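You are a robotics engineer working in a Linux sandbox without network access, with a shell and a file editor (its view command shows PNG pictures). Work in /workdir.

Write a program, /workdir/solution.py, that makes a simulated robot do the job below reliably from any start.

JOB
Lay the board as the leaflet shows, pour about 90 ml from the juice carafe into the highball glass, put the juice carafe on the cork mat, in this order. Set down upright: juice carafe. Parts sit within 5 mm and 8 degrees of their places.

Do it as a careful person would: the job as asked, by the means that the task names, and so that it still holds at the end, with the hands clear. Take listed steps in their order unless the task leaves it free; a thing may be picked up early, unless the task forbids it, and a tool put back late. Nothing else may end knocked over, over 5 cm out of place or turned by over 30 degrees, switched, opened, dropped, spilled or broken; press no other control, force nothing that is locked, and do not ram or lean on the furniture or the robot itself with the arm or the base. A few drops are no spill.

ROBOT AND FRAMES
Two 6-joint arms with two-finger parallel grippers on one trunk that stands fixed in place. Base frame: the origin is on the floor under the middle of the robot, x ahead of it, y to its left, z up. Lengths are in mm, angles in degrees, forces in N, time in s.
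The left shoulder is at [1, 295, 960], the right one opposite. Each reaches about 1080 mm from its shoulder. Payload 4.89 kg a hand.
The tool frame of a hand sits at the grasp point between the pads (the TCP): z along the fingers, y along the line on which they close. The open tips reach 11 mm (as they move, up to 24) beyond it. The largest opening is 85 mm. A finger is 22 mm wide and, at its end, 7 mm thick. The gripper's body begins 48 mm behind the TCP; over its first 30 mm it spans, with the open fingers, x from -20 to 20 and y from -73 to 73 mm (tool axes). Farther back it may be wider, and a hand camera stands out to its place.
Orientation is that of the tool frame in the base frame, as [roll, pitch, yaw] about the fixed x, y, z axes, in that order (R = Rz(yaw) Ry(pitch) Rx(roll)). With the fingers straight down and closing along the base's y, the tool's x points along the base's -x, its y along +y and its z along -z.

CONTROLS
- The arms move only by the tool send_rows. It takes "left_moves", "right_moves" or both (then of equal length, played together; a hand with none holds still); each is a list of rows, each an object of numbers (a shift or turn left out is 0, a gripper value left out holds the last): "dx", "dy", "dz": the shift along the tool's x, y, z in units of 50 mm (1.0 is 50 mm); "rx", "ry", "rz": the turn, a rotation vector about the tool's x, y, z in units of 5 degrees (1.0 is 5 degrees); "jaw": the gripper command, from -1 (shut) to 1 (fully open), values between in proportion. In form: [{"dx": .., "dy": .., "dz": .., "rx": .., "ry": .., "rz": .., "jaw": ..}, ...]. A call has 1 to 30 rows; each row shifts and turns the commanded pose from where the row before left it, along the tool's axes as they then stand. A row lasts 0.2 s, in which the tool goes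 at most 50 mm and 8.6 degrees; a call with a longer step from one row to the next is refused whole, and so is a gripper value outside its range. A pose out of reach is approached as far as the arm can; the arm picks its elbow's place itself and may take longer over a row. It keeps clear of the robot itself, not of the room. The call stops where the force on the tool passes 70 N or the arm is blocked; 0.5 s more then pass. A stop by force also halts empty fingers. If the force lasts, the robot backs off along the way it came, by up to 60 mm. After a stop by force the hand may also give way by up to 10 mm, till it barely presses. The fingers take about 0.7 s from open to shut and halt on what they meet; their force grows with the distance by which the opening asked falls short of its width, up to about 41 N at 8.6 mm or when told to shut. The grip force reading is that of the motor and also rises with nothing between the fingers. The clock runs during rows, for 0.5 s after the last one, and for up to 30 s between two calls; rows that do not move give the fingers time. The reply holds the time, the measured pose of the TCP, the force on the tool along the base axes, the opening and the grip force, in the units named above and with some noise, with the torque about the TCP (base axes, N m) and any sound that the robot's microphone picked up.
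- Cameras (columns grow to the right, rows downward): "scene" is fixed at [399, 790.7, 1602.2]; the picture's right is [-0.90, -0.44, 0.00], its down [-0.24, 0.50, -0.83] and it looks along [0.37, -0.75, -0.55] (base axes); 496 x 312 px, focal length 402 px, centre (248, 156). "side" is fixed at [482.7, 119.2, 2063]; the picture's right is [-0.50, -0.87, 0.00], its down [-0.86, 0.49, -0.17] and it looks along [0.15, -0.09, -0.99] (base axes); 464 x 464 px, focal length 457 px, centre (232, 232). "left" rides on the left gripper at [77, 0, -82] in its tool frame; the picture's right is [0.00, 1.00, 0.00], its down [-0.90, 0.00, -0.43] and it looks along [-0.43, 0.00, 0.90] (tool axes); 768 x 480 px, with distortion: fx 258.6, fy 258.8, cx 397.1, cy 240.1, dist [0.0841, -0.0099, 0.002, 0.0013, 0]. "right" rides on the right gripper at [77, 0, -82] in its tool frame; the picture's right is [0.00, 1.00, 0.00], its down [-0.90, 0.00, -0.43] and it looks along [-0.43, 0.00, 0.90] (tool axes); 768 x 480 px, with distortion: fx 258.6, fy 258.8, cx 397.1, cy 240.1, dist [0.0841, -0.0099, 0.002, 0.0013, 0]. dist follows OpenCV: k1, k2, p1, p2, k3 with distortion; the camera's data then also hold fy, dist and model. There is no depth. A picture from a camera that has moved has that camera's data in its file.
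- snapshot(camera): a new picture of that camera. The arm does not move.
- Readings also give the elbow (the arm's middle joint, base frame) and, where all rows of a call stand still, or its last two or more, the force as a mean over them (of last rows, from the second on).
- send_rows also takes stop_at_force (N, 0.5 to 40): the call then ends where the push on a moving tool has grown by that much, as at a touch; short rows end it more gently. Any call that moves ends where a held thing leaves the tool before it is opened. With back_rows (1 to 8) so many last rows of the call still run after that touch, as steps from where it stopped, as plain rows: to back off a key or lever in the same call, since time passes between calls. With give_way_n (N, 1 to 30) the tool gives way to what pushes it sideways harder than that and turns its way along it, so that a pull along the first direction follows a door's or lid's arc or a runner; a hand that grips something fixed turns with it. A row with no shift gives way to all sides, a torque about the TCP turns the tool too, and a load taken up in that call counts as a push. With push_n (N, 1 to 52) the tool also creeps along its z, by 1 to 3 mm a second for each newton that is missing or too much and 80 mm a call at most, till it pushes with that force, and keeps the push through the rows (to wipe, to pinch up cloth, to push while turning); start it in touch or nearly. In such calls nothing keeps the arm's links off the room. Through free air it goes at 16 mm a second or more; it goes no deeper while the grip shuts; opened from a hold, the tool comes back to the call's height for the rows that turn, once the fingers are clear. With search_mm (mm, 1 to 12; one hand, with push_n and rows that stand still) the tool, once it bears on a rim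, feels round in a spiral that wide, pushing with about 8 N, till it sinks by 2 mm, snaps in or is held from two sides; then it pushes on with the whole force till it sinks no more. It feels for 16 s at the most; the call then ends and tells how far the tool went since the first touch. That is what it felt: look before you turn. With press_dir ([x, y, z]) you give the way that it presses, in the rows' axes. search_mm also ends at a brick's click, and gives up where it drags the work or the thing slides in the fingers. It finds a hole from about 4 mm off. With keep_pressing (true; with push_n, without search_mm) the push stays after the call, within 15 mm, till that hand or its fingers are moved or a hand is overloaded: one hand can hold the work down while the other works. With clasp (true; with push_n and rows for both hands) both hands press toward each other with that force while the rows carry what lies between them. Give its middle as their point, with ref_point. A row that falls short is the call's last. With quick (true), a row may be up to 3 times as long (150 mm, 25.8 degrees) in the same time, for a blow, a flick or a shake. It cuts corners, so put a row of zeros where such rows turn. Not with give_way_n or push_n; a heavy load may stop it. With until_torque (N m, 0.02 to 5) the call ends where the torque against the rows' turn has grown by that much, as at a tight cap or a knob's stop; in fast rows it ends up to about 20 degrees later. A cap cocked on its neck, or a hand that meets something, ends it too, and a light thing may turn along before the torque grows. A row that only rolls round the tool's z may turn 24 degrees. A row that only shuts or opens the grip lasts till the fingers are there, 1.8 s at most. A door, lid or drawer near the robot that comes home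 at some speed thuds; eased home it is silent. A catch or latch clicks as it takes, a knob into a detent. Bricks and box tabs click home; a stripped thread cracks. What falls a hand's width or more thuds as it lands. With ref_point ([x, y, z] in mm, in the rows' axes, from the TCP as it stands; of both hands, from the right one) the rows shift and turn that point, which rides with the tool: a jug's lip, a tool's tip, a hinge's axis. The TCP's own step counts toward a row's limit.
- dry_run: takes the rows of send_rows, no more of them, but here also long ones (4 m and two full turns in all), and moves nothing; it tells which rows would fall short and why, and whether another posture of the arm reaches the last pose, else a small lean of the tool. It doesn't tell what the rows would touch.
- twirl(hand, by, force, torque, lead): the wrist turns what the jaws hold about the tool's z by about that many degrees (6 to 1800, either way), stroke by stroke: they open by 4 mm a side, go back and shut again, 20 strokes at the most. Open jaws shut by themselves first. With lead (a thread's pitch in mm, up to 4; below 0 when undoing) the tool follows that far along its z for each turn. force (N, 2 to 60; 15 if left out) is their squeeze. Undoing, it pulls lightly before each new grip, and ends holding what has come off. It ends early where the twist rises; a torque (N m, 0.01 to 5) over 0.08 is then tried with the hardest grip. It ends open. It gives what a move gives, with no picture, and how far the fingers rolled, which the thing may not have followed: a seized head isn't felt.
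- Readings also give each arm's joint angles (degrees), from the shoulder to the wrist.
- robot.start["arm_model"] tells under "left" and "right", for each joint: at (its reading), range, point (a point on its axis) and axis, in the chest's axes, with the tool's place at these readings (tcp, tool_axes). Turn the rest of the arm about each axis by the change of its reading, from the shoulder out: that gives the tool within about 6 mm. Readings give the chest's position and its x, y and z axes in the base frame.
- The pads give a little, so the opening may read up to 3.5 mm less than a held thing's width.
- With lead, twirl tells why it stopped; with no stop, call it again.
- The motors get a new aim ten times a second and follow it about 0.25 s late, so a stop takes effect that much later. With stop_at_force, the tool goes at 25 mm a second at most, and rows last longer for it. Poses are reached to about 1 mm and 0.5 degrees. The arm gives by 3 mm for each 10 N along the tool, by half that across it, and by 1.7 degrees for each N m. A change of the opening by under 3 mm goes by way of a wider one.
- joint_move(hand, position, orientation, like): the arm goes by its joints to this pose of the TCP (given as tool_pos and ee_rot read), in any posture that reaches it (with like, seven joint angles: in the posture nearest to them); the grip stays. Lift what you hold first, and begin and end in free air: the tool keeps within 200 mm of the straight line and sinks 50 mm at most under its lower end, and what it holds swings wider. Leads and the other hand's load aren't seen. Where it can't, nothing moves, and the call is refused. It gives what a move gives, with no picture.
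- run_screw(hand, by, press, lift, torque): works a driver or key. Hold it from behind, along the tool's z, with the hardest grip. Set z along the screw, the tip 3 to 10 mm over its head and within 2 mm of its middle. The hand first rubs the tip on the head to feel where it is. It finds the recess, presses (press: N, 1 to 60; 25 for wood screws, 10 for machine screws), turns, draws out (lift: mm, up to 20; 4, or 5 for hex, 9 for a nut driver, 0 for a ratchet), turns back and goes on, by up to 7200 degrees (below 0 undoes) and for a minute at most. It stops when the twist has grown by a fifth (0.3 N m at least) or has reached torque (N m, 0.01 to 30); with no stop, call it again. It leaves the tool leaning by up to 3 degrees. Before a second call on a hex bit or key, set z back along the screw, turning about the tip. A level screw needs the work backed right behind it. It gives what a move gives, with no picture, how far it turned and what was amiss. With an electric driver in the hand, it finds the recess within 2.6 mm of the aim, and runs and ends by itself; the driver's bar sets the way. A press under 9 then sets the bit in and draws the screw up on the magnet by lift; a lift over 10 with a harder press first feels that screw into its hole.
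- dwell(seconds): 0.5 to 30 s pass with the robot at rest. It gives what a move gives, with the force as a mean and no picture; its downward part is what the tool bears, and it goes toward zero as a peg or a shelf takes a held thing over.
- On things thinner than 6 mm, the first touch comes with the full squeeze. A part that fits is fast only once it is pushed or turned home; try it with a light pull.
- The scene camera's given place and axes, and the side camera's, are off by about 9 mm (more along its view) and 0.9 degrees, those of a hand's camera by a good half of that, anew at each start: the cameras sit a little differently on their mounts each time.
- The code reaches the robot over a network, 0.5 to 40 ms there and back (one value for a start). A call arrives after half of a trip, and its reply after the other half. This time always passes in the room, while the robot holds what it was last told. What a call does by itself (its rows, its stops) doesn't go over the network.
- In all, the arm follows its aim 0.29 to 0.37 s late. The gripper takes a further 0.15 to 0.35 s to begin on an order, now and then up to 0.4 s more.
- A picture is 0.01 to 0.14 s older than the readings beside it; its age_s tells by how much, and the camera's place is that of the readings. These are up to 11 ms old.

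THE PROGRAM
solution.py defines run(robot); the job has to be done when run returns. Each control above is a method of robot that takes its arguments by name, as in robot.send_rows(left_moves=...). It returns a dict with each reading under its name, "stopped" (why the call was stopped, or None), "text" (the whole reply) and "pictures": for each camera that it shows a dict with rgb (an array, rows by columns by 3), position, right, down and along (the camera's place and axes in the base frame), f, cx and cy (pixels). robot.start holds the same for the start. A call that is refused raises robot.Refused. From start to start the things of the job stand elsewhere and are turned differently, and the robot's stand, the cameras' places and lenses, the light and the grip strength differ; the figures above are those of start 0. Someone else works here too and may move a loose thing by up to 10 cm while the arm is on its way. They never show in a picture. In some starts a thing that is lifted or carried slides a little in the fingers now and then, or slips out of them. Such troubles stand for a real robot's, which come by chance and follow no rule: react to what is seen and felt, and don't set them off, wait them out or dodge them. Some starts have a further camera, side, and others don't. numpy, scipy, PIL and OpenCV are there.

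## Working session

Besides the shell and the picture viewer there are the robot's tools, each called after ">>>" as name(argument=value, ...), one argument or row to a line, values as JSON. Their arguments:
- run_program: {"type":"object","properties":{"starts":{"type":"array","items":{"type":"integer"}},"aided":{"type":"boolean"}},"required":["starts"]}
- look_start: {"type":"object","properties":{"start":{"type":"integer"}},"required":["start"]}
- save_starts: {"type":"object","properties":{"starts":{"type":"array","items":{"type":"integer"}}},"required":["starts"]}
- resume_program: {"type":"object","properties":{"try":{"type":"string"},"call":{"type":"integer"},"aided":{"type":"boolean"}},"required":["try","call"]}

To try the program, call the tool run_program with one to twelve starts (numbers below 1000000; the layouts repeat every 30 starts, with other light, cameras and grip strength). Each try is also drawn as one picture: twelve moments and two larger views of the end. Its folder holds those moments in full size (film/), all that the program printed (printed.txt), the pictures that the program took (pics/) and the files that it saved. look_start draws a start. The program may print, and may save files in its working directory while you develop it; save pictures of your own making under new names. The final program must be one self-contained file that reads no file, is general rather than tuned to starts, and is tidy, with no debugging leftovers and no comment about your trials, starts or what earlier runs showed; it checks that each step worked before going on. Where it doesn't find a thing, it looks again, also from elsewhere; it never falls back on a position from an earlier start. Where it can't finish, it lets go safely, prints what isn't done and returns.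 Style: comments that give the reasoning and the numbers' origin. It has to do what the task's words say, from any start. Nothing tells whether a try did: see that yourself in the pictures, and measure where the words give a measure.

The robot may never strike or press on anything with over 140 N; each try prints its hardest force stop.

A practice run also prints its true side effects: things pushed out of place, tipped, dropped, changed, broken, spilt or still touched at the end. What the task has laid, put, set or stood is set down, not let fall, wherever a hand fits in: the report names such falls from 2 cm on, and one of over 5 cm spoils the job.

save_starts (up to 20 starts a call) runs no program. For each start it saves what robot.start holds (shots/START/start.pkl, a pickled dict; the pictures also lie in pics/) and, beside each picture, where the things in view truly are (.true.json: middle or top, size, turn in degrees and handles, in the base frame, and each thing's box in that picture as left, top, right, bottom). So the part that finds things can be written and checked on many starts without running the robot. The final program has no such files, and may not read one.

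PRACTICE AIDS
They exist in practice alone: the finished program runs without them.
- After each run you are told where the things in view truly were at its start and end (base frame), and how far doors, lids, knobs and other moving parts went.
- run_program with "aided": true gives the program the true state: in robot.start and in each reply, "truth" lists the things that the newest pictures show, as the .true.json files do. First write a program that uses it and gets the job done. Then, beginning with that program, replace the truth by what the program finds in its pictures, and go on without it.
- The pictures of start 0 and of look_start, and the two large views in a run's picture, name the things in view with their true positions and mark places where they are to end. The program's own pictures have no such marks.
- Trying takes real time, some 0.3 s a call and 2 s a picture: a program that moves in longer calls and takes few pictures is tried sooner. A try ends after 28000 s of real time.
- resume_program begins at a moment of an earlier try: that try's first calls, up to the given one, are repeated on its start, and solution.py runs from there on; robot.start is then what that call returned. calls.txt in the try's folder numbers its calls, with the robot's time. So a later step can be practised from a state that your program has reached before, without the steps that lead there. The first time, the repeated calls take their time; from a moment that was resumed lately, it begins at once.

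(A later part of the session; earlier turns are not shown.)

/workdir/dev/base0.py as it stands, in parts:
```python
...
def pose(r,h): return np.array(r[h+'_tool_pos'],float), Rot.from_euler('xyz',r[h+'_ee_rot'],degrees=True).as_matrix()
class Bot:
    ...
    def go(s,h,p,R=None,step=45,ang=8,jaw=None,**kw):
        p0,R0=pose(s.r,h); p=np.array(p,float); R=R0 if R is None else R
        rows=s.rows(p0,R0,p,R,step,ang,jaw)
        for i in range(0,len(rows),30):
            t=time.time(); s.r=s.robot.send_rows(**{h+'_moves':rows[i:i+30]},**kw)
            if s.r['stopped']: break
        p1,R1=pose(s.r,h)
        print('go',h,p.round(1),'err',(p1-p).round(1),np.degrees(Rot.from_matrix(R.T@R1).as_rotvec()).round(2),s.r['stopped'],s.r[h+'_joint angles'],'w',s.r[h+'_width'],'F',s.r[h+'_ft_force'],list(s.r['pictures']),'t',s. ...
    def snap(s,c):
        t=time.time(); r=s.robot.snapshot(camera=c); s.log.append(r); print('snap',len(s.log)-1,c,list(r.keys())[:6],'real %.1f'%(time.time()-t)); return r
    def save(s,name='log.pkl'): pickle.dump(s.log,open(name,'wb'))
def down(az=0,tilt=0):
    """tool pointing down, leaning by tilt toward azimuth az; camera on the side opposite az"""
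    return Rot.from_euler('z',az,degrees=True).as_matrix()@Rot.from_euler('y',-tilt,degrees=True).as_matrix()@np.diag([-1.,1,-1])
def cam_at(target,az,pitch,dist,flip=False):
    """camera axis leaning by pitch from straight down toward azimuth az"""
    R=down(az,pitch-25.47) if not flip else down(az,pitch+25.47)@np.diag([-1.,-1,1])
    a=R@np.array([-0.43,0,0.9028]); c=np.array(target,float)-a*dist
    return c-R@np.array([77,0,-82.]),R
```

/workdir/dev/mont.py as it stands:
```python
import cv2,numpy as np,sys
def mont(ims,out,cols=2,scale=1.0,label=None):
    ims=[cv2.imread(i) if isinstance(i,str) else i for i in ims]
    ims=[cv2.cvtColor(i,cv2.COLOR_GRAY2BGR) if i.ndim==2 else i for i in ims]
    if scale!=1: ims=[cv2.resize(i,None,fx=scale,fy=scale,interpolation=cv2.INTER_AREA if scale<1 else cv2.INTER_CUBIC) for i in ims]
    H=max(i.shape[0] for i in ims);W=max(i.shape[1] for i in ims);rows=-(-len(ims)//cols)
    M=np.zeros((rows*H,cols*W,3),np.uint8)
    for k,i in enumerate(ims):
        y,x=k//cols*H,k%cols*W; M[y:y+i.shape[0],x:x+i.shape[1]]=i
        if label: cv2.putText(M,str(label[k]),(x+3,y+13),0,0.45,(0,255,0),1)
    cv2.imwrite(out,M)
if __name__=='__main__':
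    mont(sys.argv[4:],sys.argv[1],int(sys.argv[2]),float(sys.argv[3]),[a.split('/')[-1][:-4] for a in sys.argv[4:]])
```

View /workdir/v/a.png

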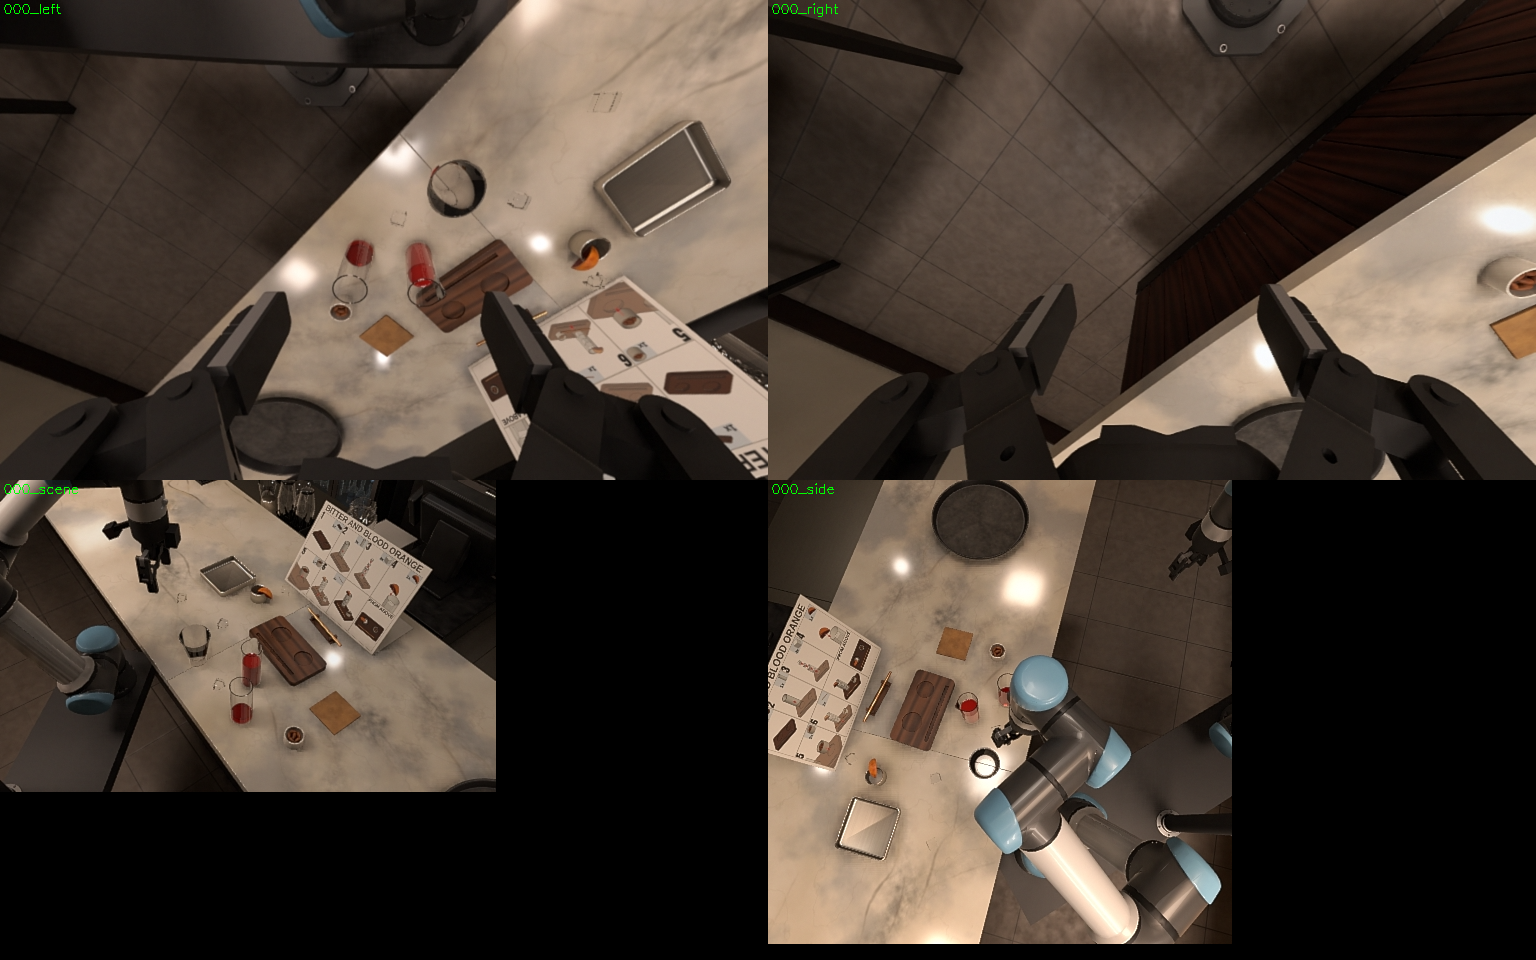

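```bash
cd /workdir; cat >> dev/base0.py <<'E'
def ik(h,p,R,flip=False):
    s=1 if h=='left' else -1
    W=np.asarray(p,float)-242*R[:,2]-np.array([60,420*s,960.])
    r2=W[0]**2+W[1]**2-134**2
    if r2<=0: return None
    u=np.sqrt(r2); a=np.arctan2(W[1],W[0])-np.arctan2(-s*134,u)
    L=Rot.from_euler('z',-a).as_matrix()@R; z=L[:,2]
    q6=np.arccos(np.clip(-s*z[1],-1,1))*(-1 if flip else 1); sg=np.sign(q6)
    ph=np.arctan2(-z[0]*sg,-z[2]*sg)
    x=(Rot.from_euler('y',ph)*Rot.from_euler('x',s*q6)).as_matrix().T@L[:,0]
    q7=np.arctan2(x[2],-x[0])
    X=u-100*np.cos(ph); Z=W[2]+100*np.sin(ph)
    c=(X*X+Z*Z-425**2-392**2)/(2*425*392)
    if abs(c)>1: return None
    q4=np.arccos(c); q2=np.arctan2(X,Z)-np.arctan2(392*np.sin(q4),425+392*c)
    return np.degrees([-s*a,q2,0,q4,q2+q4-ph,q6,q7])
E
cat > dev/e1.py <<'E'
n=np.array([193,0,265.]);n/=np.linalg.norm(n)
C=np.array([1035,90,1078.])
V=[]
V.append(('left',)+cam_at(C,0,54,230,True))
for dy,dv in [(150,55),(50,55),(-50,55),(-150,55),(-150,-85),(-50,-85),(50,-85),(150,-85)]:
    V.append(('left',)+cam_at(C+n*dv+[0,dy,0]-n*25,0,40,145,True))
E
python3 - <<'E'
exec(open('/workdir/dev/base0.py').read());exec(open('/workdir/dev/e1.py').read())
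np.set_printoptions(suppress=True,precision=1)
for s in(0,16):
  d=pickle.load(open(f'/workdir/shots/{s}/start.pkl','rb'))
  for h in('left','right'): print(ik(h,*pose(d,h)),d[h+'_joint angles'])
for h,p,R in V: print(p,ik(h,p,R))
for dy,dv in [(150,55),(50,55),(-50,55),(-150,55),(-150,-85),(-50,-85),(50,-85),(150,-85)]:
    p,R=cam_at(C+n*dv+[0,dy,0]+n*30,0,70,140); print(p,ik('left',p,R),(p+11*R[:,2]-C)@[-n[2],0,n[0]])
E
```

```text
[25.4 -4.6  0.  63.9 59.3 90.  25.4] [25.4, -4.6, 0.0, 63.9, 59.3, 90.0, 25.4]
[22.1 -5.3  0.  58.2 52.9 90.  22.1] [22.1, -5.3, 0.0, 58.1, 52.8, 90.0, 22.1]
[-12.3 -21.4   0.   71.5  50.1  90.  -12.3] [-12.3, -21.4, 0.0, 71.5, 50.2, 90.0, -12.3]
[ 0.5 -3.8  0.  80.9 77.1 90.   0.5] [0.5, -3.8, 0.0, 80.9, 77.1, 90.0, 0.5]
[ 915.5   90.  1122.5] [  17.1   48.3    0.    68.2  195.4  106.8 -176.8]
[1002.1  240.  1109.2] [   3.6   48.5    0.    59.8  173.7   93.3 -178.5]
[1002.1  140.  1109.2] [  11.2   53.2    0.    50.9  169.2  100.2 -175.3]
[1002.1   40.  1109.2] [  18.3   61.1    0.    35.6  161.   106.6 -172.2]
[1002.1  -60.  1109.2] None
[919.7 -60.  996.1] [  27.2   63.     0.    48.8  174.6  114.6 -167.9]
[919.7  40.  996.1] [  20.3   55.1    0.    64.9  184.1  108.4 -171.2]
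[919.7 140.  996.1] [  12.6   49.8    0.    75.9  190.6  101.4 -174.7]
[919.7 240.  996.1] [   4.1   46.1    0.    83.3  194.8   93.7 -178.3]
[1065.9  240.  1190.1] None 30.198173449138302
[1065.9  140.  1190.1] None 30.198173449138302
[1065.9   40.  1190.1] None 30.198173449138302
[1065.9  -60.  1190.1] None 30.198173449138302
[ 983.5  -60.  1077. ] None 30.198173449138075
[ 983.5   40.  1077. ] [ 17.6  60.1   0.   28.5 131.8 102.3  12.8] 30.198173449138075
[ 983.5  140.  1077. ] [ 10.8  51.3   0.   45.4 140.7  97.5   7.7] 30.198173449138075
[ 983.5  240.  1077. ] [  3.5  46.3   0.   54.7 145.4  92.4   2.5] 30.198173449138075
```

```bash
cd /workdir; cat dev/base0.py > solution.py; cat >> solution.py <<'E'
def run(robot):
    b=Bot(robot)
    n=np.array([193,0,265.]);n/=np.linalg.norm(n); N=np.array([-n[2],0,n[0]])
    C=np.array([1035,90,1078.])
    b.go('right',[355,-400,1342])
    b.go('left',[600,150,1250],down(0,20)@Rot.from_euler('z',80,degrees=True).as_matrix())
    b.go('left',[700,150,1250],down(0,50)@Rot.from_euler('z',170,degrees=True).as_matrix())
    b.go('left',*cam_at(C,0,50,260,True)); b.snap('left'); b.snap('scene'); b.snap('side')
    for dy,dv in [(150,55),(50,55),(-50,55),(-130,55),(-140,-75),(-50,-75),(50,-75),(150,-75)]:
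        p,R=cam_at(C+n*dv+[0,dy,0]-n*20,-10 if dy<0 else 0,44,140,True)
        if dv<0: p,R=cam_at(C+n*dv+[0,dy,0]-n*10,-10 if dy<0 else 0,25,150,True)
        print((p+11*R[:,2]-C)@N,ik('left',p,R))
        b.go('left',p,R); b.snap('left')
    b.save()
E
```

```text
(no output)
```

>>> run_program(
  starts=[0],
)

```text
start 0: the program ran to its end; ended at 21 s after 23 calls; force stops 0; side effects: none; picture: runs/005_start0/film.png
truly, at the start (base frame, mm): serving board middle [723.0, -27.0, 956.0], turned 149.0 degrees; highball glass middle [522.0, -51.0, 1017.0], turned 94.0 degrees; large ice cube middle [687.0, 155.0, 959.0], turned -164.0 degrees; large ice cube middle [1006.0, 347.0, 959.0], turned 108.0 degrees; large ice cube middle [643.0, 320.0, 959.0], turned 91.0 degrees; large ice cube middle [761.0, 176.0, 959.0], turned 111.0 degrees; notched orange wedge middle [848.0, 139.0, 983.0], turned -93.0 degrees; almond ramekin middle [540.0, -216.0, 962.0], turned -157.0 degrees; copper straw middle [908.0, -49.0, 965.0], turned -89.0 degrees; juice carafe middle [840.0, -203.0, 1018.0], turned 65.0 degrees; cork mat top [720.0, -260.0, 950.0], turned -90.0 degrees; rocks glass middle [510.0, 110.0, 1002.0], turned -79.0 degrees
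truly, at the end (base frame, mm): serving board middle [723.0, -27.0, 956.0], turned 149.0 degrees; highball glass middle [522.0, -51.0, 1017.0], turned 94.0 degrees; large ice cube middle [687.0, 155.0, 959.0], turned -164.0 degrees; large ice cube middle [1006.0, 347.0, 959.0], turned 108.0 degrees; large ice cube middle [643.0, 320.0, 959.0], turned 91.0 degrees; large ice cube middle [761.0, 176.0, 959.0], turned 111.0 degrees; notched orange wedge middle [848.0, 139.0, 983.0], turned -93.0 degrees; almond ramekin middle [540.0, -216.0, 962.0], turned -157.0 degrees; copper straw middle [908.0, -49.0, 965.0], turned -89.0 degrees; juice carafe middle [840.0, -203.0, 1018.0], turned 65.0 degrees; cork mat top [720.0, -260.0, 950.0], turned -90.0 degrees; garnish cup middle [849.0, 164.0, 965.0], turned -93.0 degrees; drink leaflet middle [1038.0, 90.0, 1078.0], turned -90.0 degrees; ice pan middle [790.0, 365.0, 958.0], turned -90.0 degrees; straw rest middle [908.0, -49.0, 955.0], turned -89.0 degrees; napkin caddy middle [1225.0, 315.0, 886.0], turned -90.0 degrees
3
snap 3 left ['stopped', 'text', 'taken', 'pictures'] real 1.4
27.672193494861467 [  11.23948967   55.18459344    0.           50.36334222  174.65086973
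  100.51724091 -176.01343128]
go left [1008.1  140.  1106.1] err [ 0.2 -0.8  2.3] [ 0.17 -0.06 -0.74] None [11.3, 55.2, 0.0, 50.0, 174.1, 100.8, -175.2] w 85.0 F [-0.3, 0.4, -0.7] [] t 12.6 real 0.7
snap 4 left ['stopped', 'text', 'taken', 'pictures'] real 1.1
27.215813713245872 [  14.94606087   59.7738188     0.           41.4889575   170.66247676
   94.63122071 -178.26163949]
go left [1008.9   48.2 1106.1] err [-0.6 28.6  0.1] [ 3.5  -0.22 -3.3 ] None [14.0, 58.1, 0.0, 44.6, 171.7, 97.1, -175.3] w 85.0 F [-1.3, 0.6, 0.4] [] t 13.9 real 1.1
snap 5 left ['stopped', 'text', 'taken', 'pictures'] real 1.1
27.215813713245872 [  20.37141379   68.92314887    0.           23.31357187  161.3948056
   99.70611369 -176.32755159]
go left [1008.9  -31.8 1106.1] err [-0.8 -0.7  1.2] [-0.08 -0.15 -0.99] None [20.4, 68.7, 0.0, 23.4, 161.2, 99.7, -175.3] w 85.0 F [0.3, -0.7, -1.2] [] t 15.4 real 1.1
snap 6 left ['stopped', 'text', 'taken', 'pictures'] real 1.5
42.59827795278738 [  22.30727197   56.82691337    0.           45.13760487  151.77918128
   99.46262236 -172.09445123]
go left [ 936.5  -41.5 1033.7] err [-0.3  2.1 -1.4] [0.41 0.45 1.13] None [22.3, 56.7, 0.0, 45.8, 152.7, 100.0, -173.3] w 85.0 F [0.1, -0.1, 0.7] [] t 16.8 real 1.2
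snap 7 left ['stopped', 'text', 'taken', 'pictures'] real 1.3
42.59827795278738 [  16.0735665    49.65671547    0.           58.84642823  158.814733
   94.680927   -176.12565445]
go left [ 936.5   48.5 1033.7] err [ 0.5 -1.  -1.4] [-0.1  -0.16 -0.83] None [16.1, 49.8, 0.0, 58.6, 158.6, 94.6, -175.3] w 85.0 F [0.7, -0.7, 0.0] [] t 17.9 real 0.8
snap 8 left ['stopped', 'text', 'taken', 'pictures'] real 1.2
43.09777773009406 [  11.73382085   45.57986311    0.           66.32592848  161.78063707
   99.0243321  -172.46911163]
go left [ 935.8  140.  1033.7] err [0.7 0.9 2.1] [-0.22 -0.17  0.77] None [11.6, 45.4, 0.0, 66.1, 161.3, 98.6, -173.3] w 85.0 F [0.5, -0.3, 0.1] [] t 19.2 real 1.1
snap 9 left ['stopped', 'text', 'taken', 'pictures'] real 1.1
43.09777773009406 [   3.79440793   41.48493227    0.           73.8533835   165.74657842
   92.92572687 -177.58282528]
go left [ 935.8  240.  1033.7] err [ -0.7 -12.1   3.1] [ 0.43  0.05 -1.59] None [4.9, 41.7, 0.0, 73.0, 165.1, 94.2, -175.3] w 85.0 F [0.3, 0.1, 0.4] [] t 20.5 real 1.0
snap 10 left ['stopped', 'text', 'taken', 'pictures'] real 1.7
```

```bash
cd /workdir; ls runs/005_start0/pics/*.png; cat > dev/leaf.py <<'E'
import pickle,numpy as np,cv2,sys
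sys.path.insert(0,'/workdir/dev')
from mont import mont
L=pickle.load(open('/workdir/runs/005_start0/log.pkl','rb'))
def proj(pic,P):
    d=P-pic['position'];z=d@pic['along'];x=d@pic['right']/z;y=d@pic['down']/z
    k1,k2,p1,p2,_=pic['dist'];r=x*x+y*y;g=1+k1*r+k2*r*r
    return (pic['f']*(x*g+2*p1*x*y+p2*(r+2*x*x))+pic['cx']).astype('f4'),(pic['fy']*(y*g+p1*(r+2*y*y)+2*p2*x*y)+pic['cy']).astype('f4')
n=np.array([np.sin(np.radians(35)),0,np.cos(np.radians(35))]);C=np.array([1035,90,1078.])
ims=[]
for k,(dy,dv) in enumerate([(155,50),(52,50),(-52,50),(-150,50),(-150,-90),(-52,-90),(52,-90),(155,-90)]):
    pic=L[3+k]['pictures']['left']
    u,v=np.meshgrid(np.arange(-60,60,.3),np.arange(-75,75,.3))
    P=C+(dy-u)[...,None]*np.array([0,1,0])+(dv-v)[...,None]*n
    ims.append(cv2.remap(pic['rgb'][:,:,::-1],*proj(pic,P),cv2.INTER_CUBIC))
mont(ims[:4]+ims[4:][::-1],'/workdir/v/leaf.png',4)
E
python3 dev/leaf.py; python3 dev/mont.py v/a.png 2 1 runs/005_start0/pics/00[5-7]*.png runs/005_start0/pics/017*.png
```

```text
runs/005_start0/pics/000_left.png
runs/005_start0/pics/000_right.png
runs/005_start0/pics/000_scene.png
runs/005_start0/pics/000_side.png
runs/005_start0/pics/006_left.png
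runs/005_start0/pics/007_scene.png
runs/005_start0/pics/008_side.png
runs/005_start0/pics/010_left.png
runs/005_start0/pics/012_left.png
runs/005_start0/pics/014_left.png
runs/005_start0/pics/017_left.png
runs/005_start0/pics/019_left.png
runs/005_start0/pics/021_left.png
runs/005_start0/pics/023_left.png
runs/005_start0/pics/026_left.png
```

View /workdir/v/leaf.png

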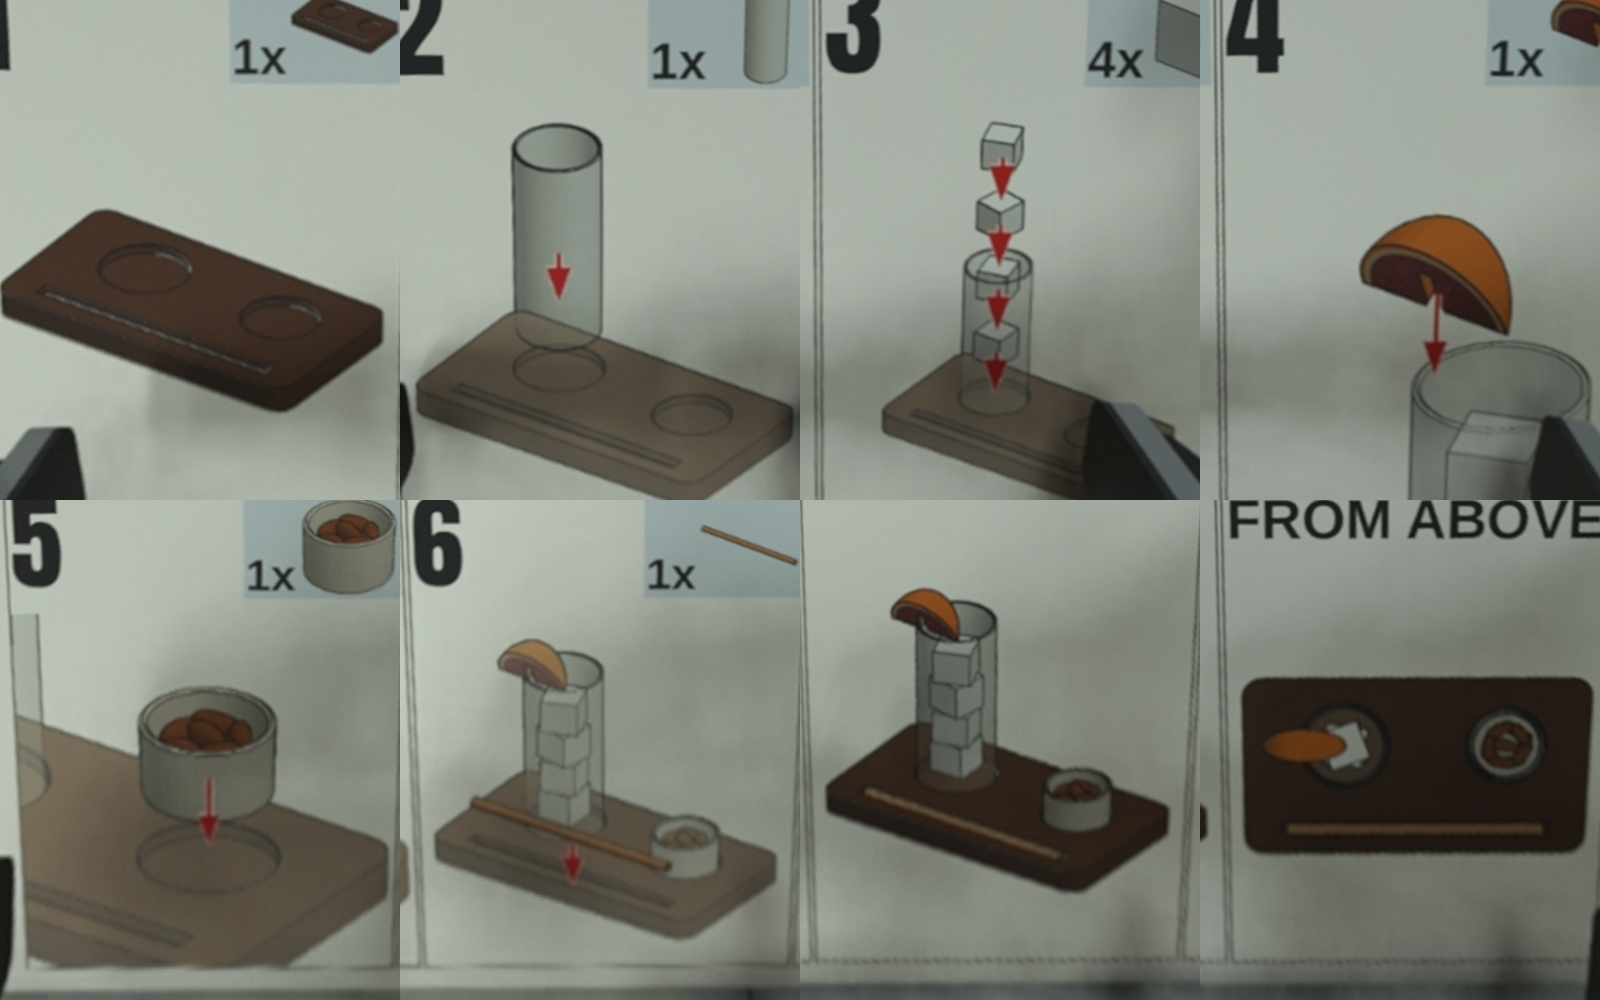

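View /workdir/v/a.png

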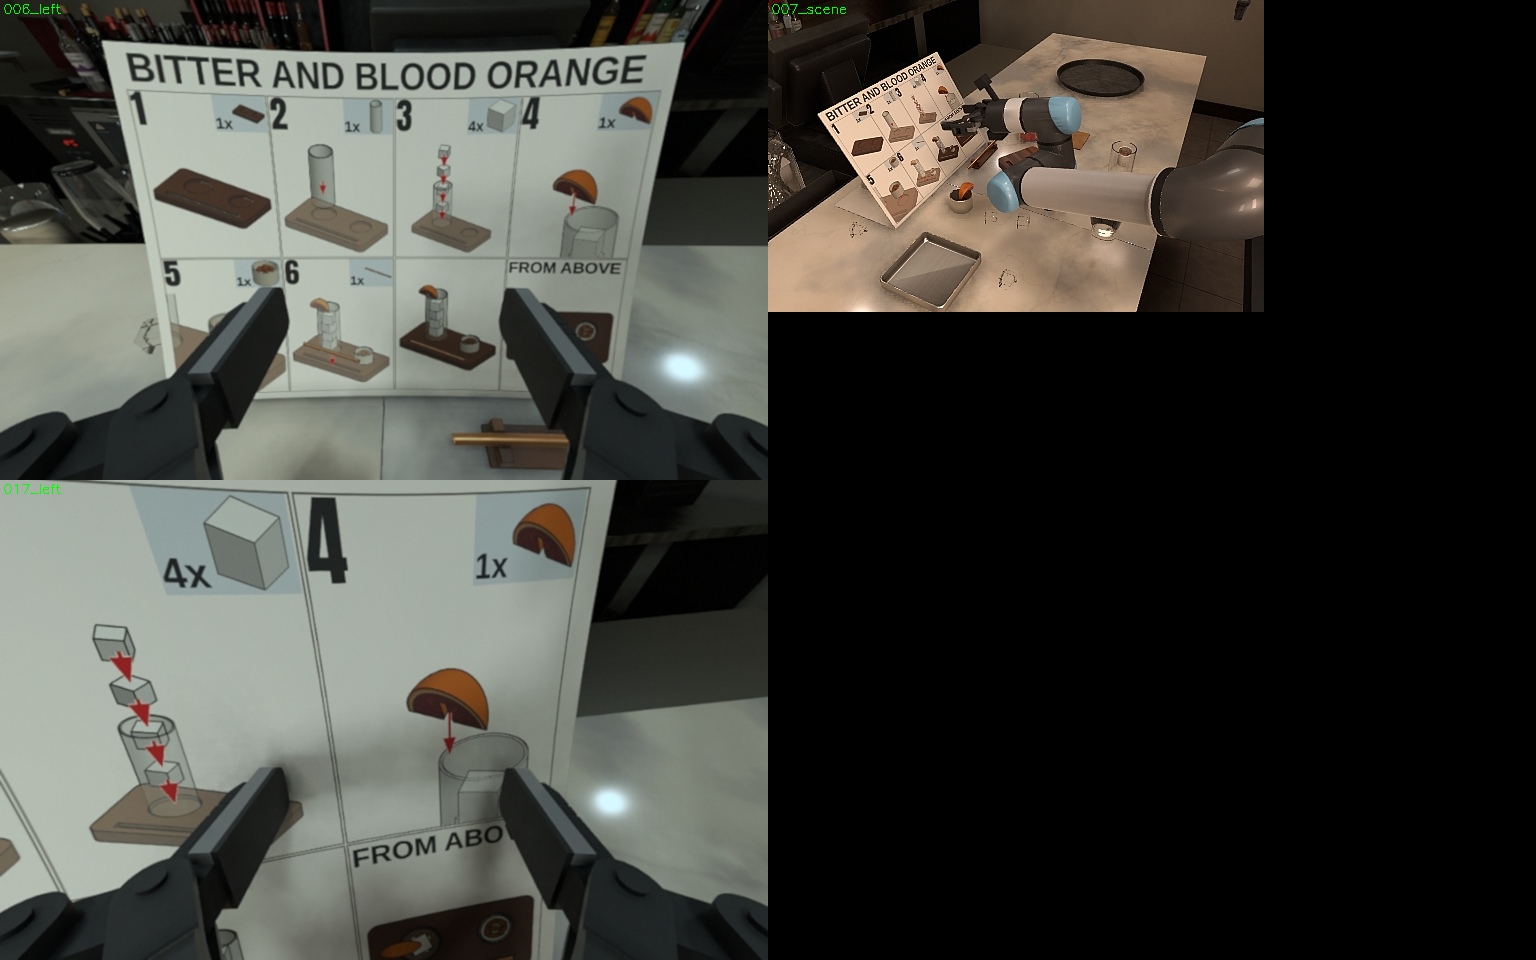

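```bash
cd /workdir; cat dev/base0.py > solution.py; cat >> solution.py <<'E'
def run(robot):
    b=Bot(robot)
    T={}
    for t in robot.start['truth']: T.setdefault(t['name'],[]).append(np.array(t.get('centre',t.get('top'))))
    def still(h,n=1,**k):
        b.r=robot.send_rows(**{h+'_moves':[dict(dx=0,**k)]*n}); r=b.r
        print('  still',r['time'],r[h+'_tool_pos'],r[h+'_ee_rot'],r[h+'_width'],r[h+'_gripper_force'],r[h+'_ft_force'])
    def dwell(h,s):
        t=time.time(); r=b.r=robot.dwell(seconds=s); print('  dwell',s,r['time'],r[h+'_tool_pos'],r[h+'_ee_rot'],r[h+'_ft_force'],r[h+'_wrist_torque'],'real %.1f'%(time.time()-t))
    def view(h,tg,az,pitch,d):
        p,R=cam_at(tg,az,pitch,d)
        if ik(h,p,R) is None: print('no reach',p); return
        b.go(h,p,R); still(h); b.snap(h)
    b.go('left',[450,250,1250]); 
    for i in range(3): dwell('left',0.5)
    for i in range(3): still('left')
    for i in range(3): dwell('left',4)
    print(b.r['text'])
    for j in (0.5,0,-0.5,-1,1): still('left',1,jaw=j); b.snap('left')
    w=T['notched orange wedge'][0]
    view('left',[700,200,945],0,25,350)
    view('left',[850,200,945],0,40,350)
    view('left',[850,150,945],-60,25,250)
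    view('left',w,-20,35,150)
    view('left',w,-100,30,150)
    view('left',w,60,30,150)
    view('left',w,150,20,150)
    view('left',[761,208,960],0,25,170)
    view('left',[700,0,960],-30,25,320)
    b.go('left',[500,150,1300],down(0,0))
    view('right',[650,-350,945],0,25,400)
    view('right',T['juice carafe'][0]+[0,0,72],0,25,170)
    view('right',T['juice carafe'][0]+[0,0,72],90,25,170)
    view('right',T['juice carafe'][0]+[0,0,20],0,65,240)
    view('right',T['highball glass'][0]+[0,0,72],0,25,190)
    view('right',T['highball glass'][0]+[0,0,20],0,55,240)
    b.go('right',[500,-400,1200],down(0,0))
    view('right',T['copper straw'][0],30,35,270)
    view('right',T['serving board'][0],30,25,270)
    view('right',[480,150,1380],90,85,330)
    b.go('left',[500,150,1300],down(90,0)); still('left'); b.snap('right')
    still('left',1,jaw=-0.35); b.snap('right')
    b.save()
E
```

```text
(no output)
```

>>> run_program(
  starts=[2],
  aided=true,
)

```text
start 2: the program ran to its end; ended at 97 s after 81 calls; force stops 0; side effects: none; picture: runs/006_start2/film.png
truly, at the start (base frame, mm): serving board middle [663.0, -40.0, 956.0], turned 91.0 degrees; highball glass middle [532.0, -517.0, 1017.0], turned 52.0 degrees; large ice cube middle [767.0, 64.0, 959.0], turned 153.0 degrees; large ice cube middle [970.0, 142.0, 959.0], turned -63.0 degrees; large ice cube middle [955.0, 259.0, 959.0], turned -68.0 degrees; large ice cube middle [761.0, 208.0, 963.0], turned 114.0 degrees; notched orange wedge middle [841.0, 92.0, 951.0], turned 1.0 degrees; almond ramekin middle [808.0, -46.0, 962.0], turned -128.0 degrees; copper straw middle [803.0, -211.0, 965.0], turned -53.0 degrees; juice carafe middle [634.0, -296.0, 1018.0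], turned -176.0 degrees; cork mat top [720.0, -410.0, 950.0], turned -90.0 degrees; rocks glass middle [510.0, -40.0, 1002.0], turned -79.0 degrees
truly, at the end (base frame, mm): serving board middle [663.0, -40.0, 956.0], turned 91.0 degrees; highball glass middle [532.0, -517.0, 1017.0], turned 52.0 degrees; large ice cube middle [767.0, 64.0, 959.0], turned 153.0 degrees; large ice cube middle [970.0, 142.0, 959.0], turned -63.0 degrees; large ice cube middle [955.0, 259.0, 959.0], turned -68.0 degrees; large ice cube middle [761.0, 208.0, 963.0], turned 114.0 degrees; notched orange wedge middle [841.0, 92.0, 951.0], turned 1.0 degrees; almond ramekin middle [808.0, -46.0, 962.0], turned -128.0 degrees; copper straw middle [803.0, -211.0, 965.0], turned -53.0 degrees; juice carafe middle [634.0, -296.0, 1018.0], turned -176.0 degrees; cork mat top [720.0, -410.0, 950.0], turned -90.0 degrees; rocks glass middle [510.0, -40.0, 1002.0], turned -79.0 degrees
-19.7, 0.0, 126.4, 146.5, 88.6, -1.5] w 85.1 F [-0.8, 0.3, -0.2] [] t 74.4 real 3.1
  still 75.2 [528.5, -296.2, 1125.9] [179.9, 39.8, 179.9] 85.1 0.1 [-0.1, -0.2, -0.5]
snap 17 right ['stopped', 'text', 'taken', 'truth', 'pictures'] real 1.8
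go right [ 528.  -517.  1178.6] err [-1.5  1.9  2.9] [ 0.1  -0.17 -0.4 ] None [-27.8, -4.3, 0.0, 88.4, 83.9, 90.2, -28.2] w 85.1 F [-0.7, 0.5, 0.2] [] t 77.2 real 1.7
  still 78.0 [526.8, -515.5, 1180.7] [-179.8, -0.5, -179.6] 85.1 0.1 [0.2, 0.7, -0.3]
snap 18 right ['stopped', 'text', 'taken', 'truth', 'pictures'] real 1.3
go right [ 442.8 -517.  1141.3] err [ 0.6  0.5 -2.7] [ 0.1  -0.17  0.35] None [-48.5, -34.2, 0.0, 123.9, 110.4, 68.3, -44.1] w 85.1 F [-0.1, -0.5, 0.1] [] t 79.5 real 1.3
  still 80.4 [443.3, -516.5, 1138.7] [179.9, 29.5, 179.5] 85.1 0.0 [1.2, 0.6, 0.8]
snap 19 right ['stopped', 'text', 'taken', 'truth', 'pictures'] real 1.4
go right [ 500. -400. 1200.] err [-1.  -0.7 -0.8] [ 0.4 -0.1 -0.3] None [-15.1, -9.4, 0.0, 90.4, 81.2, 90.4, -15.4] w 85.1 F [0.3, -0.8, 0.0] [] t 81.9 real 1.3
go right [ 746.4 -243.7 1118.1] err [ 2.  -2.5  2.8] [-0.38  0.03  0.1 ] None [1.6, 23.2, 0.0, 67.5, 99.0, 85.1, -28.0] w 85.1 F [-0.7, 0.1, -0.2] [] t 84.2 real 2.0
  still 85.1 [748.2, -246.3, 1120.9] [179.5, 9.6, -150.1] 85.1 0.0 [1.0, -0.8, -0.4]
snap 20 right ['stopped', 'text', 'taken', 'truth', 'pictures'] real 1.7
go right [ 630.3  -58.9 1118.1] err [-0.8 -0.1 -2.3] [ 0.3  -0.17  0.2 ] None [21.0, 23.6, 0.0, 65.1, 88.5, 90.3, -8.7] w 85.1 F [-0.3, 0.4, -0.5] [] t 87.0 real 1.7
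  still 87.8 [629.6, -58.9, 1115.7] [-179.8, -0.4, -150.3] 85.1 0.1 [-0.8, -0.1, 0.6]
snap 21 right ['stopped', 'text', 'taken', 'truth', 'pictures'] real 1.2
go right [ 480.   -69.  1433.6] err [1.5 0.5 2.4] [-0.17  0.03 -0.1 ] None [1.2, -3.7, 0.0, 67.8, 65.8, 30.5, -87.9] w 85.1 F [0.0, -0.9, -0.3] [] t 90.8 real 2.2
  still 91.6 [481.1, -68.5, 1435.8] [179.7, 59.5, -90.0] 85.1 0.1 [0.3, -0.4, 0.1]
snap 22 right ['stopped', 'text', 'taken', 'truth', 'pictures'] real 1.5
go left [ 500.  150. 1300.] err [ 0.2 -0.3  0.5] [ 0.1  0.1 -0.1] None [16.5, 5.4, 0.0, 60.6, 66.2, 90.0, 106.6] w 85.1 F [0.1, 0.2, -1.0] [] t 94.7 real 2.3
  still 95.6 [500.2, 149.7, 1300.6] [-179.9, -0.1, -90.1] 85.1 0.1 [-0.3, -0.9, -0.1]
snap 23 right ['stopped', 'text', 'taken', 'truth', 'pictures'] real 1.3
  still 97.2 [500.2, 149.7, 1300.6] [-179.9, -0.1, -90.1] 27.1 0.1 [-0.4, 0.6, -0.2]
snap 24 right ['stopped', 'text', 'taken', 'truth', 'pictures'] real 1.8
```

```bash
cd /workdir; grep -v ^snap runs/006_start2/printed.txt | sed -n '1,10p;30,50p' | cut -c1-170; python3 - <<'E'
import pickle,sys; sys.path.insert(0,'dev')
from mont import mont
L=pickle.load(open('runs/006_start2/log.pkl','rb'))
I=[list(r['pictures'].values())[0]['rgb'][:,:,::-1] for r in L]
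mont([I[i] for i in (5,6,8,9,10,12)],'v/a.png',2)
mont([I[i] for i in (14,15,17,19,20,21)],'v/b.png',2)
mont([I[i] for i in (22,23,24,3)],'v/c.png',2)
E
```

```text
go left [ 450.  250. 1250.] err [-0.1  0.2  2. ] [ 0.2  0.1 -0. ] None [5.0, -9.6, 0.0, 82.6, 72.9, 89.8, 5.0] w 85.1 F [-0.2, -0.3, -0.1] [] t 1.7 real 1.3
  dwell 0.5 2.7 [450.0, 250.3, 1251.8] [-180.0, 0.0, -180.0] [0.0, 0.1, -0.3] [0.0, 0.01, 0.0] real 0.7
  dwell 0.5 3.7 [450.1, 250.2, 1251.8] [-180.0, 0.0, -180.0] [0.1, 0.1, -0.7] [0.01, -0.05, -0.02] real 0.7
  dwell 0.5 4.8 [450.1, 250.2, 1251.8] [-180.0, 0.0, -180.0] [-0.2, -0.4, 0.5] [0.04, 0.03, -0.03] real 0.7
  still 5.6 [450.1, 250.2, 1251.8] [-180.0, 0.0, -180.0] 85.1 0.0 [0.9, 0.7, 0.4]
  still 6.5 [450.0, 250.2, 1251.8] [-180.0, 0.0, -180.0] 85.1 0.0 [-1.2, 0.3, 0.2]
  still 7.3 [450.0, 250.2, 1251.8] [-180.0, 0.0, -180.0] 85.1 0.0 [-0.3, -0.4, -0.5]
  dwell 4 11.9 [450.0, 250.2, 1251.8] [-180.0, 0.0, -180.0] [0.1, -0.6, 0.1] [-0.04, -0.01, -0.01] real 2.9
  dwell 4 16.4 [450.0, 250.2, 1251.8] [-180.0, 0.0, -180.0] [0.2, 0.1, 0.7] [0.02, 0.01, 0.01] real 3.2
  dwell 4 20.9 [450.0, 250.2, 1251.8] [-180.0, 0.0, -180.0] [0.5, 0.2, 0.1] [-0.02, -0.02, 0.02] real 2.8
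chest position: [0.0, -0.0, 959.9]
chest axes: [[1.0, 0.0, 0.0], [0.0, 1.0, 0.0], [0.0, 0.0, 1.0]]
  still 22.2 [450.1, 250.2, 1251.8] [-180.0, 0.0, -180.0] 64.2 0.0 [-0.3, 0.1, 0.3]
  still 23.5 [450.1, 250.2, 1251.8] [-180.0, 0.0, -180.0] 42.5 0.1 [0.0, 0.0, 0.1]
  still 24.9 [450.1, 250.2, 1251.8] [-180.0, 0.0, -180.0] 21.1 0.2 [0.5, 1.4, 0.6]
  still 26.2 [450.1, 250.2, 1251.8] [-180.0, 0.0, -180.0] 0.0 32.4 [0.4, -0.8, 0.0]
  still 27.9 [450.1, 250.2, 1251.8] [-180.0, 0.0, -180.0] 85.1 0.1 [0.2, -0.2, 0.4]
go left [ 628.4  200.  1179.6] err [ 2.6 -0.6 -1.6] [-0.2  -0.07 -0.  ] None [8.5, 15.1, 0.0, 67.5, 82.2, 90.2, 8.5] w 85.1 F [-0.1, -0.4, 0.8] [] t 29.6 real 1.2
  still 30.5 [630.8, 199.6, 1177.7] [179.9, -0.3, 180.0] 85.1 0.0 [0.7, 0.3, 0.3]
go left [ 720.1  200.  1153.1] err [-2.6  1.1 -0.1] [ 0.2   0.23 -0.  ] None [7.9, 18.3, 0.0, 71.7, 104.2, 91.8, 7.7] w 85.1 F [-0.8, 1.4, 0.7] [] t 31.8 real 0.9
  still 32.6 [717.5, 201.2, 1153.0] [-179.8, 14.4, -180.0] 85.1 0.1 [-0.8, -0.2, 1.0]
go left [ 835.3  175.4 1088.9] err [ 1.4  0.3 -0.4] [ 0.1   0.03 -0.2 ] None [8.1, 49.9, 0.0, 25.7, 75.2, 90.3, -51.7] w 85.1 F [0.3, -0.2, -0.2] [] t 35.1 real 1.8
  still 36.0 [836.6, 175.8, 1088.5] [-179.9, -0.5, 120.3] 85.1 0.0 [0.2, -0.5, 0.0]
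go left [ 844.3   90.8 1005.8] err [-0.4 -0.5  1.3] [ 0.05 -0.07  0.3 ] None [13.4, 46.6, 0.0, 46.7, 102.9, 88.9, -6.7] w 85.1 F [0.0, -0.1, -0.4] [] t 37.9 real 1.3
  still 38.7 [844.0, 90.5, 1007.1] [-180.0, 9.7, 159.6] 85.1 0.1 [-0.5, 0.5, 0.2]
go left [ 839.6   83.9 1005.2] err [-0.6 -1.  -1.8] [-0.11  0.03 -0.1 ] None [13.0, 53.8, 0.0, 31.3, 85.5, 85.6, -86.8] w 85.1 F [0.4, -0.6, -0.2] [] t 41.4 real 1.8
  still 42.3 [839.0, 83.0, 1003.3] [180.0, 4.5, 80.3] 85.1 0.1 [0.5, -0.1, 0.4]
go left [ 845.1   99.1 1005.2] err [-0.3 -0.2  0.6] [ 0.01 -0.07  0.1 ] None [14.4, 54.2, 0.0, 30.4, 85.8, 94.4, 74.3] w 85.1 F [-0.1, 0.5, 0.9] [] t 47.0 real 3.5
  still 47.8 [844.8, 99.0, 1005.3] [179.8, 4.6, -120.2] 85.1 0.1 [0.0, 0.0, -0.1]
go left [ 825.8  100.8 1003. ] err [-1.1  1.2  0.4] [-0.1   0.13  0.  ] None [12.8, 45.5, 0.0, 47.9, 98.6, 88.3, 162.8] w 85.1 F [-0.1, -0.6, 0.5] [] t 50.9 real 2.4
  still 51.8 [824.7, 101.9, 1003.6] [-180.0, -5.6, -30.2] 85.1 0.1 [-0.3, -0.1, -0.1]
```

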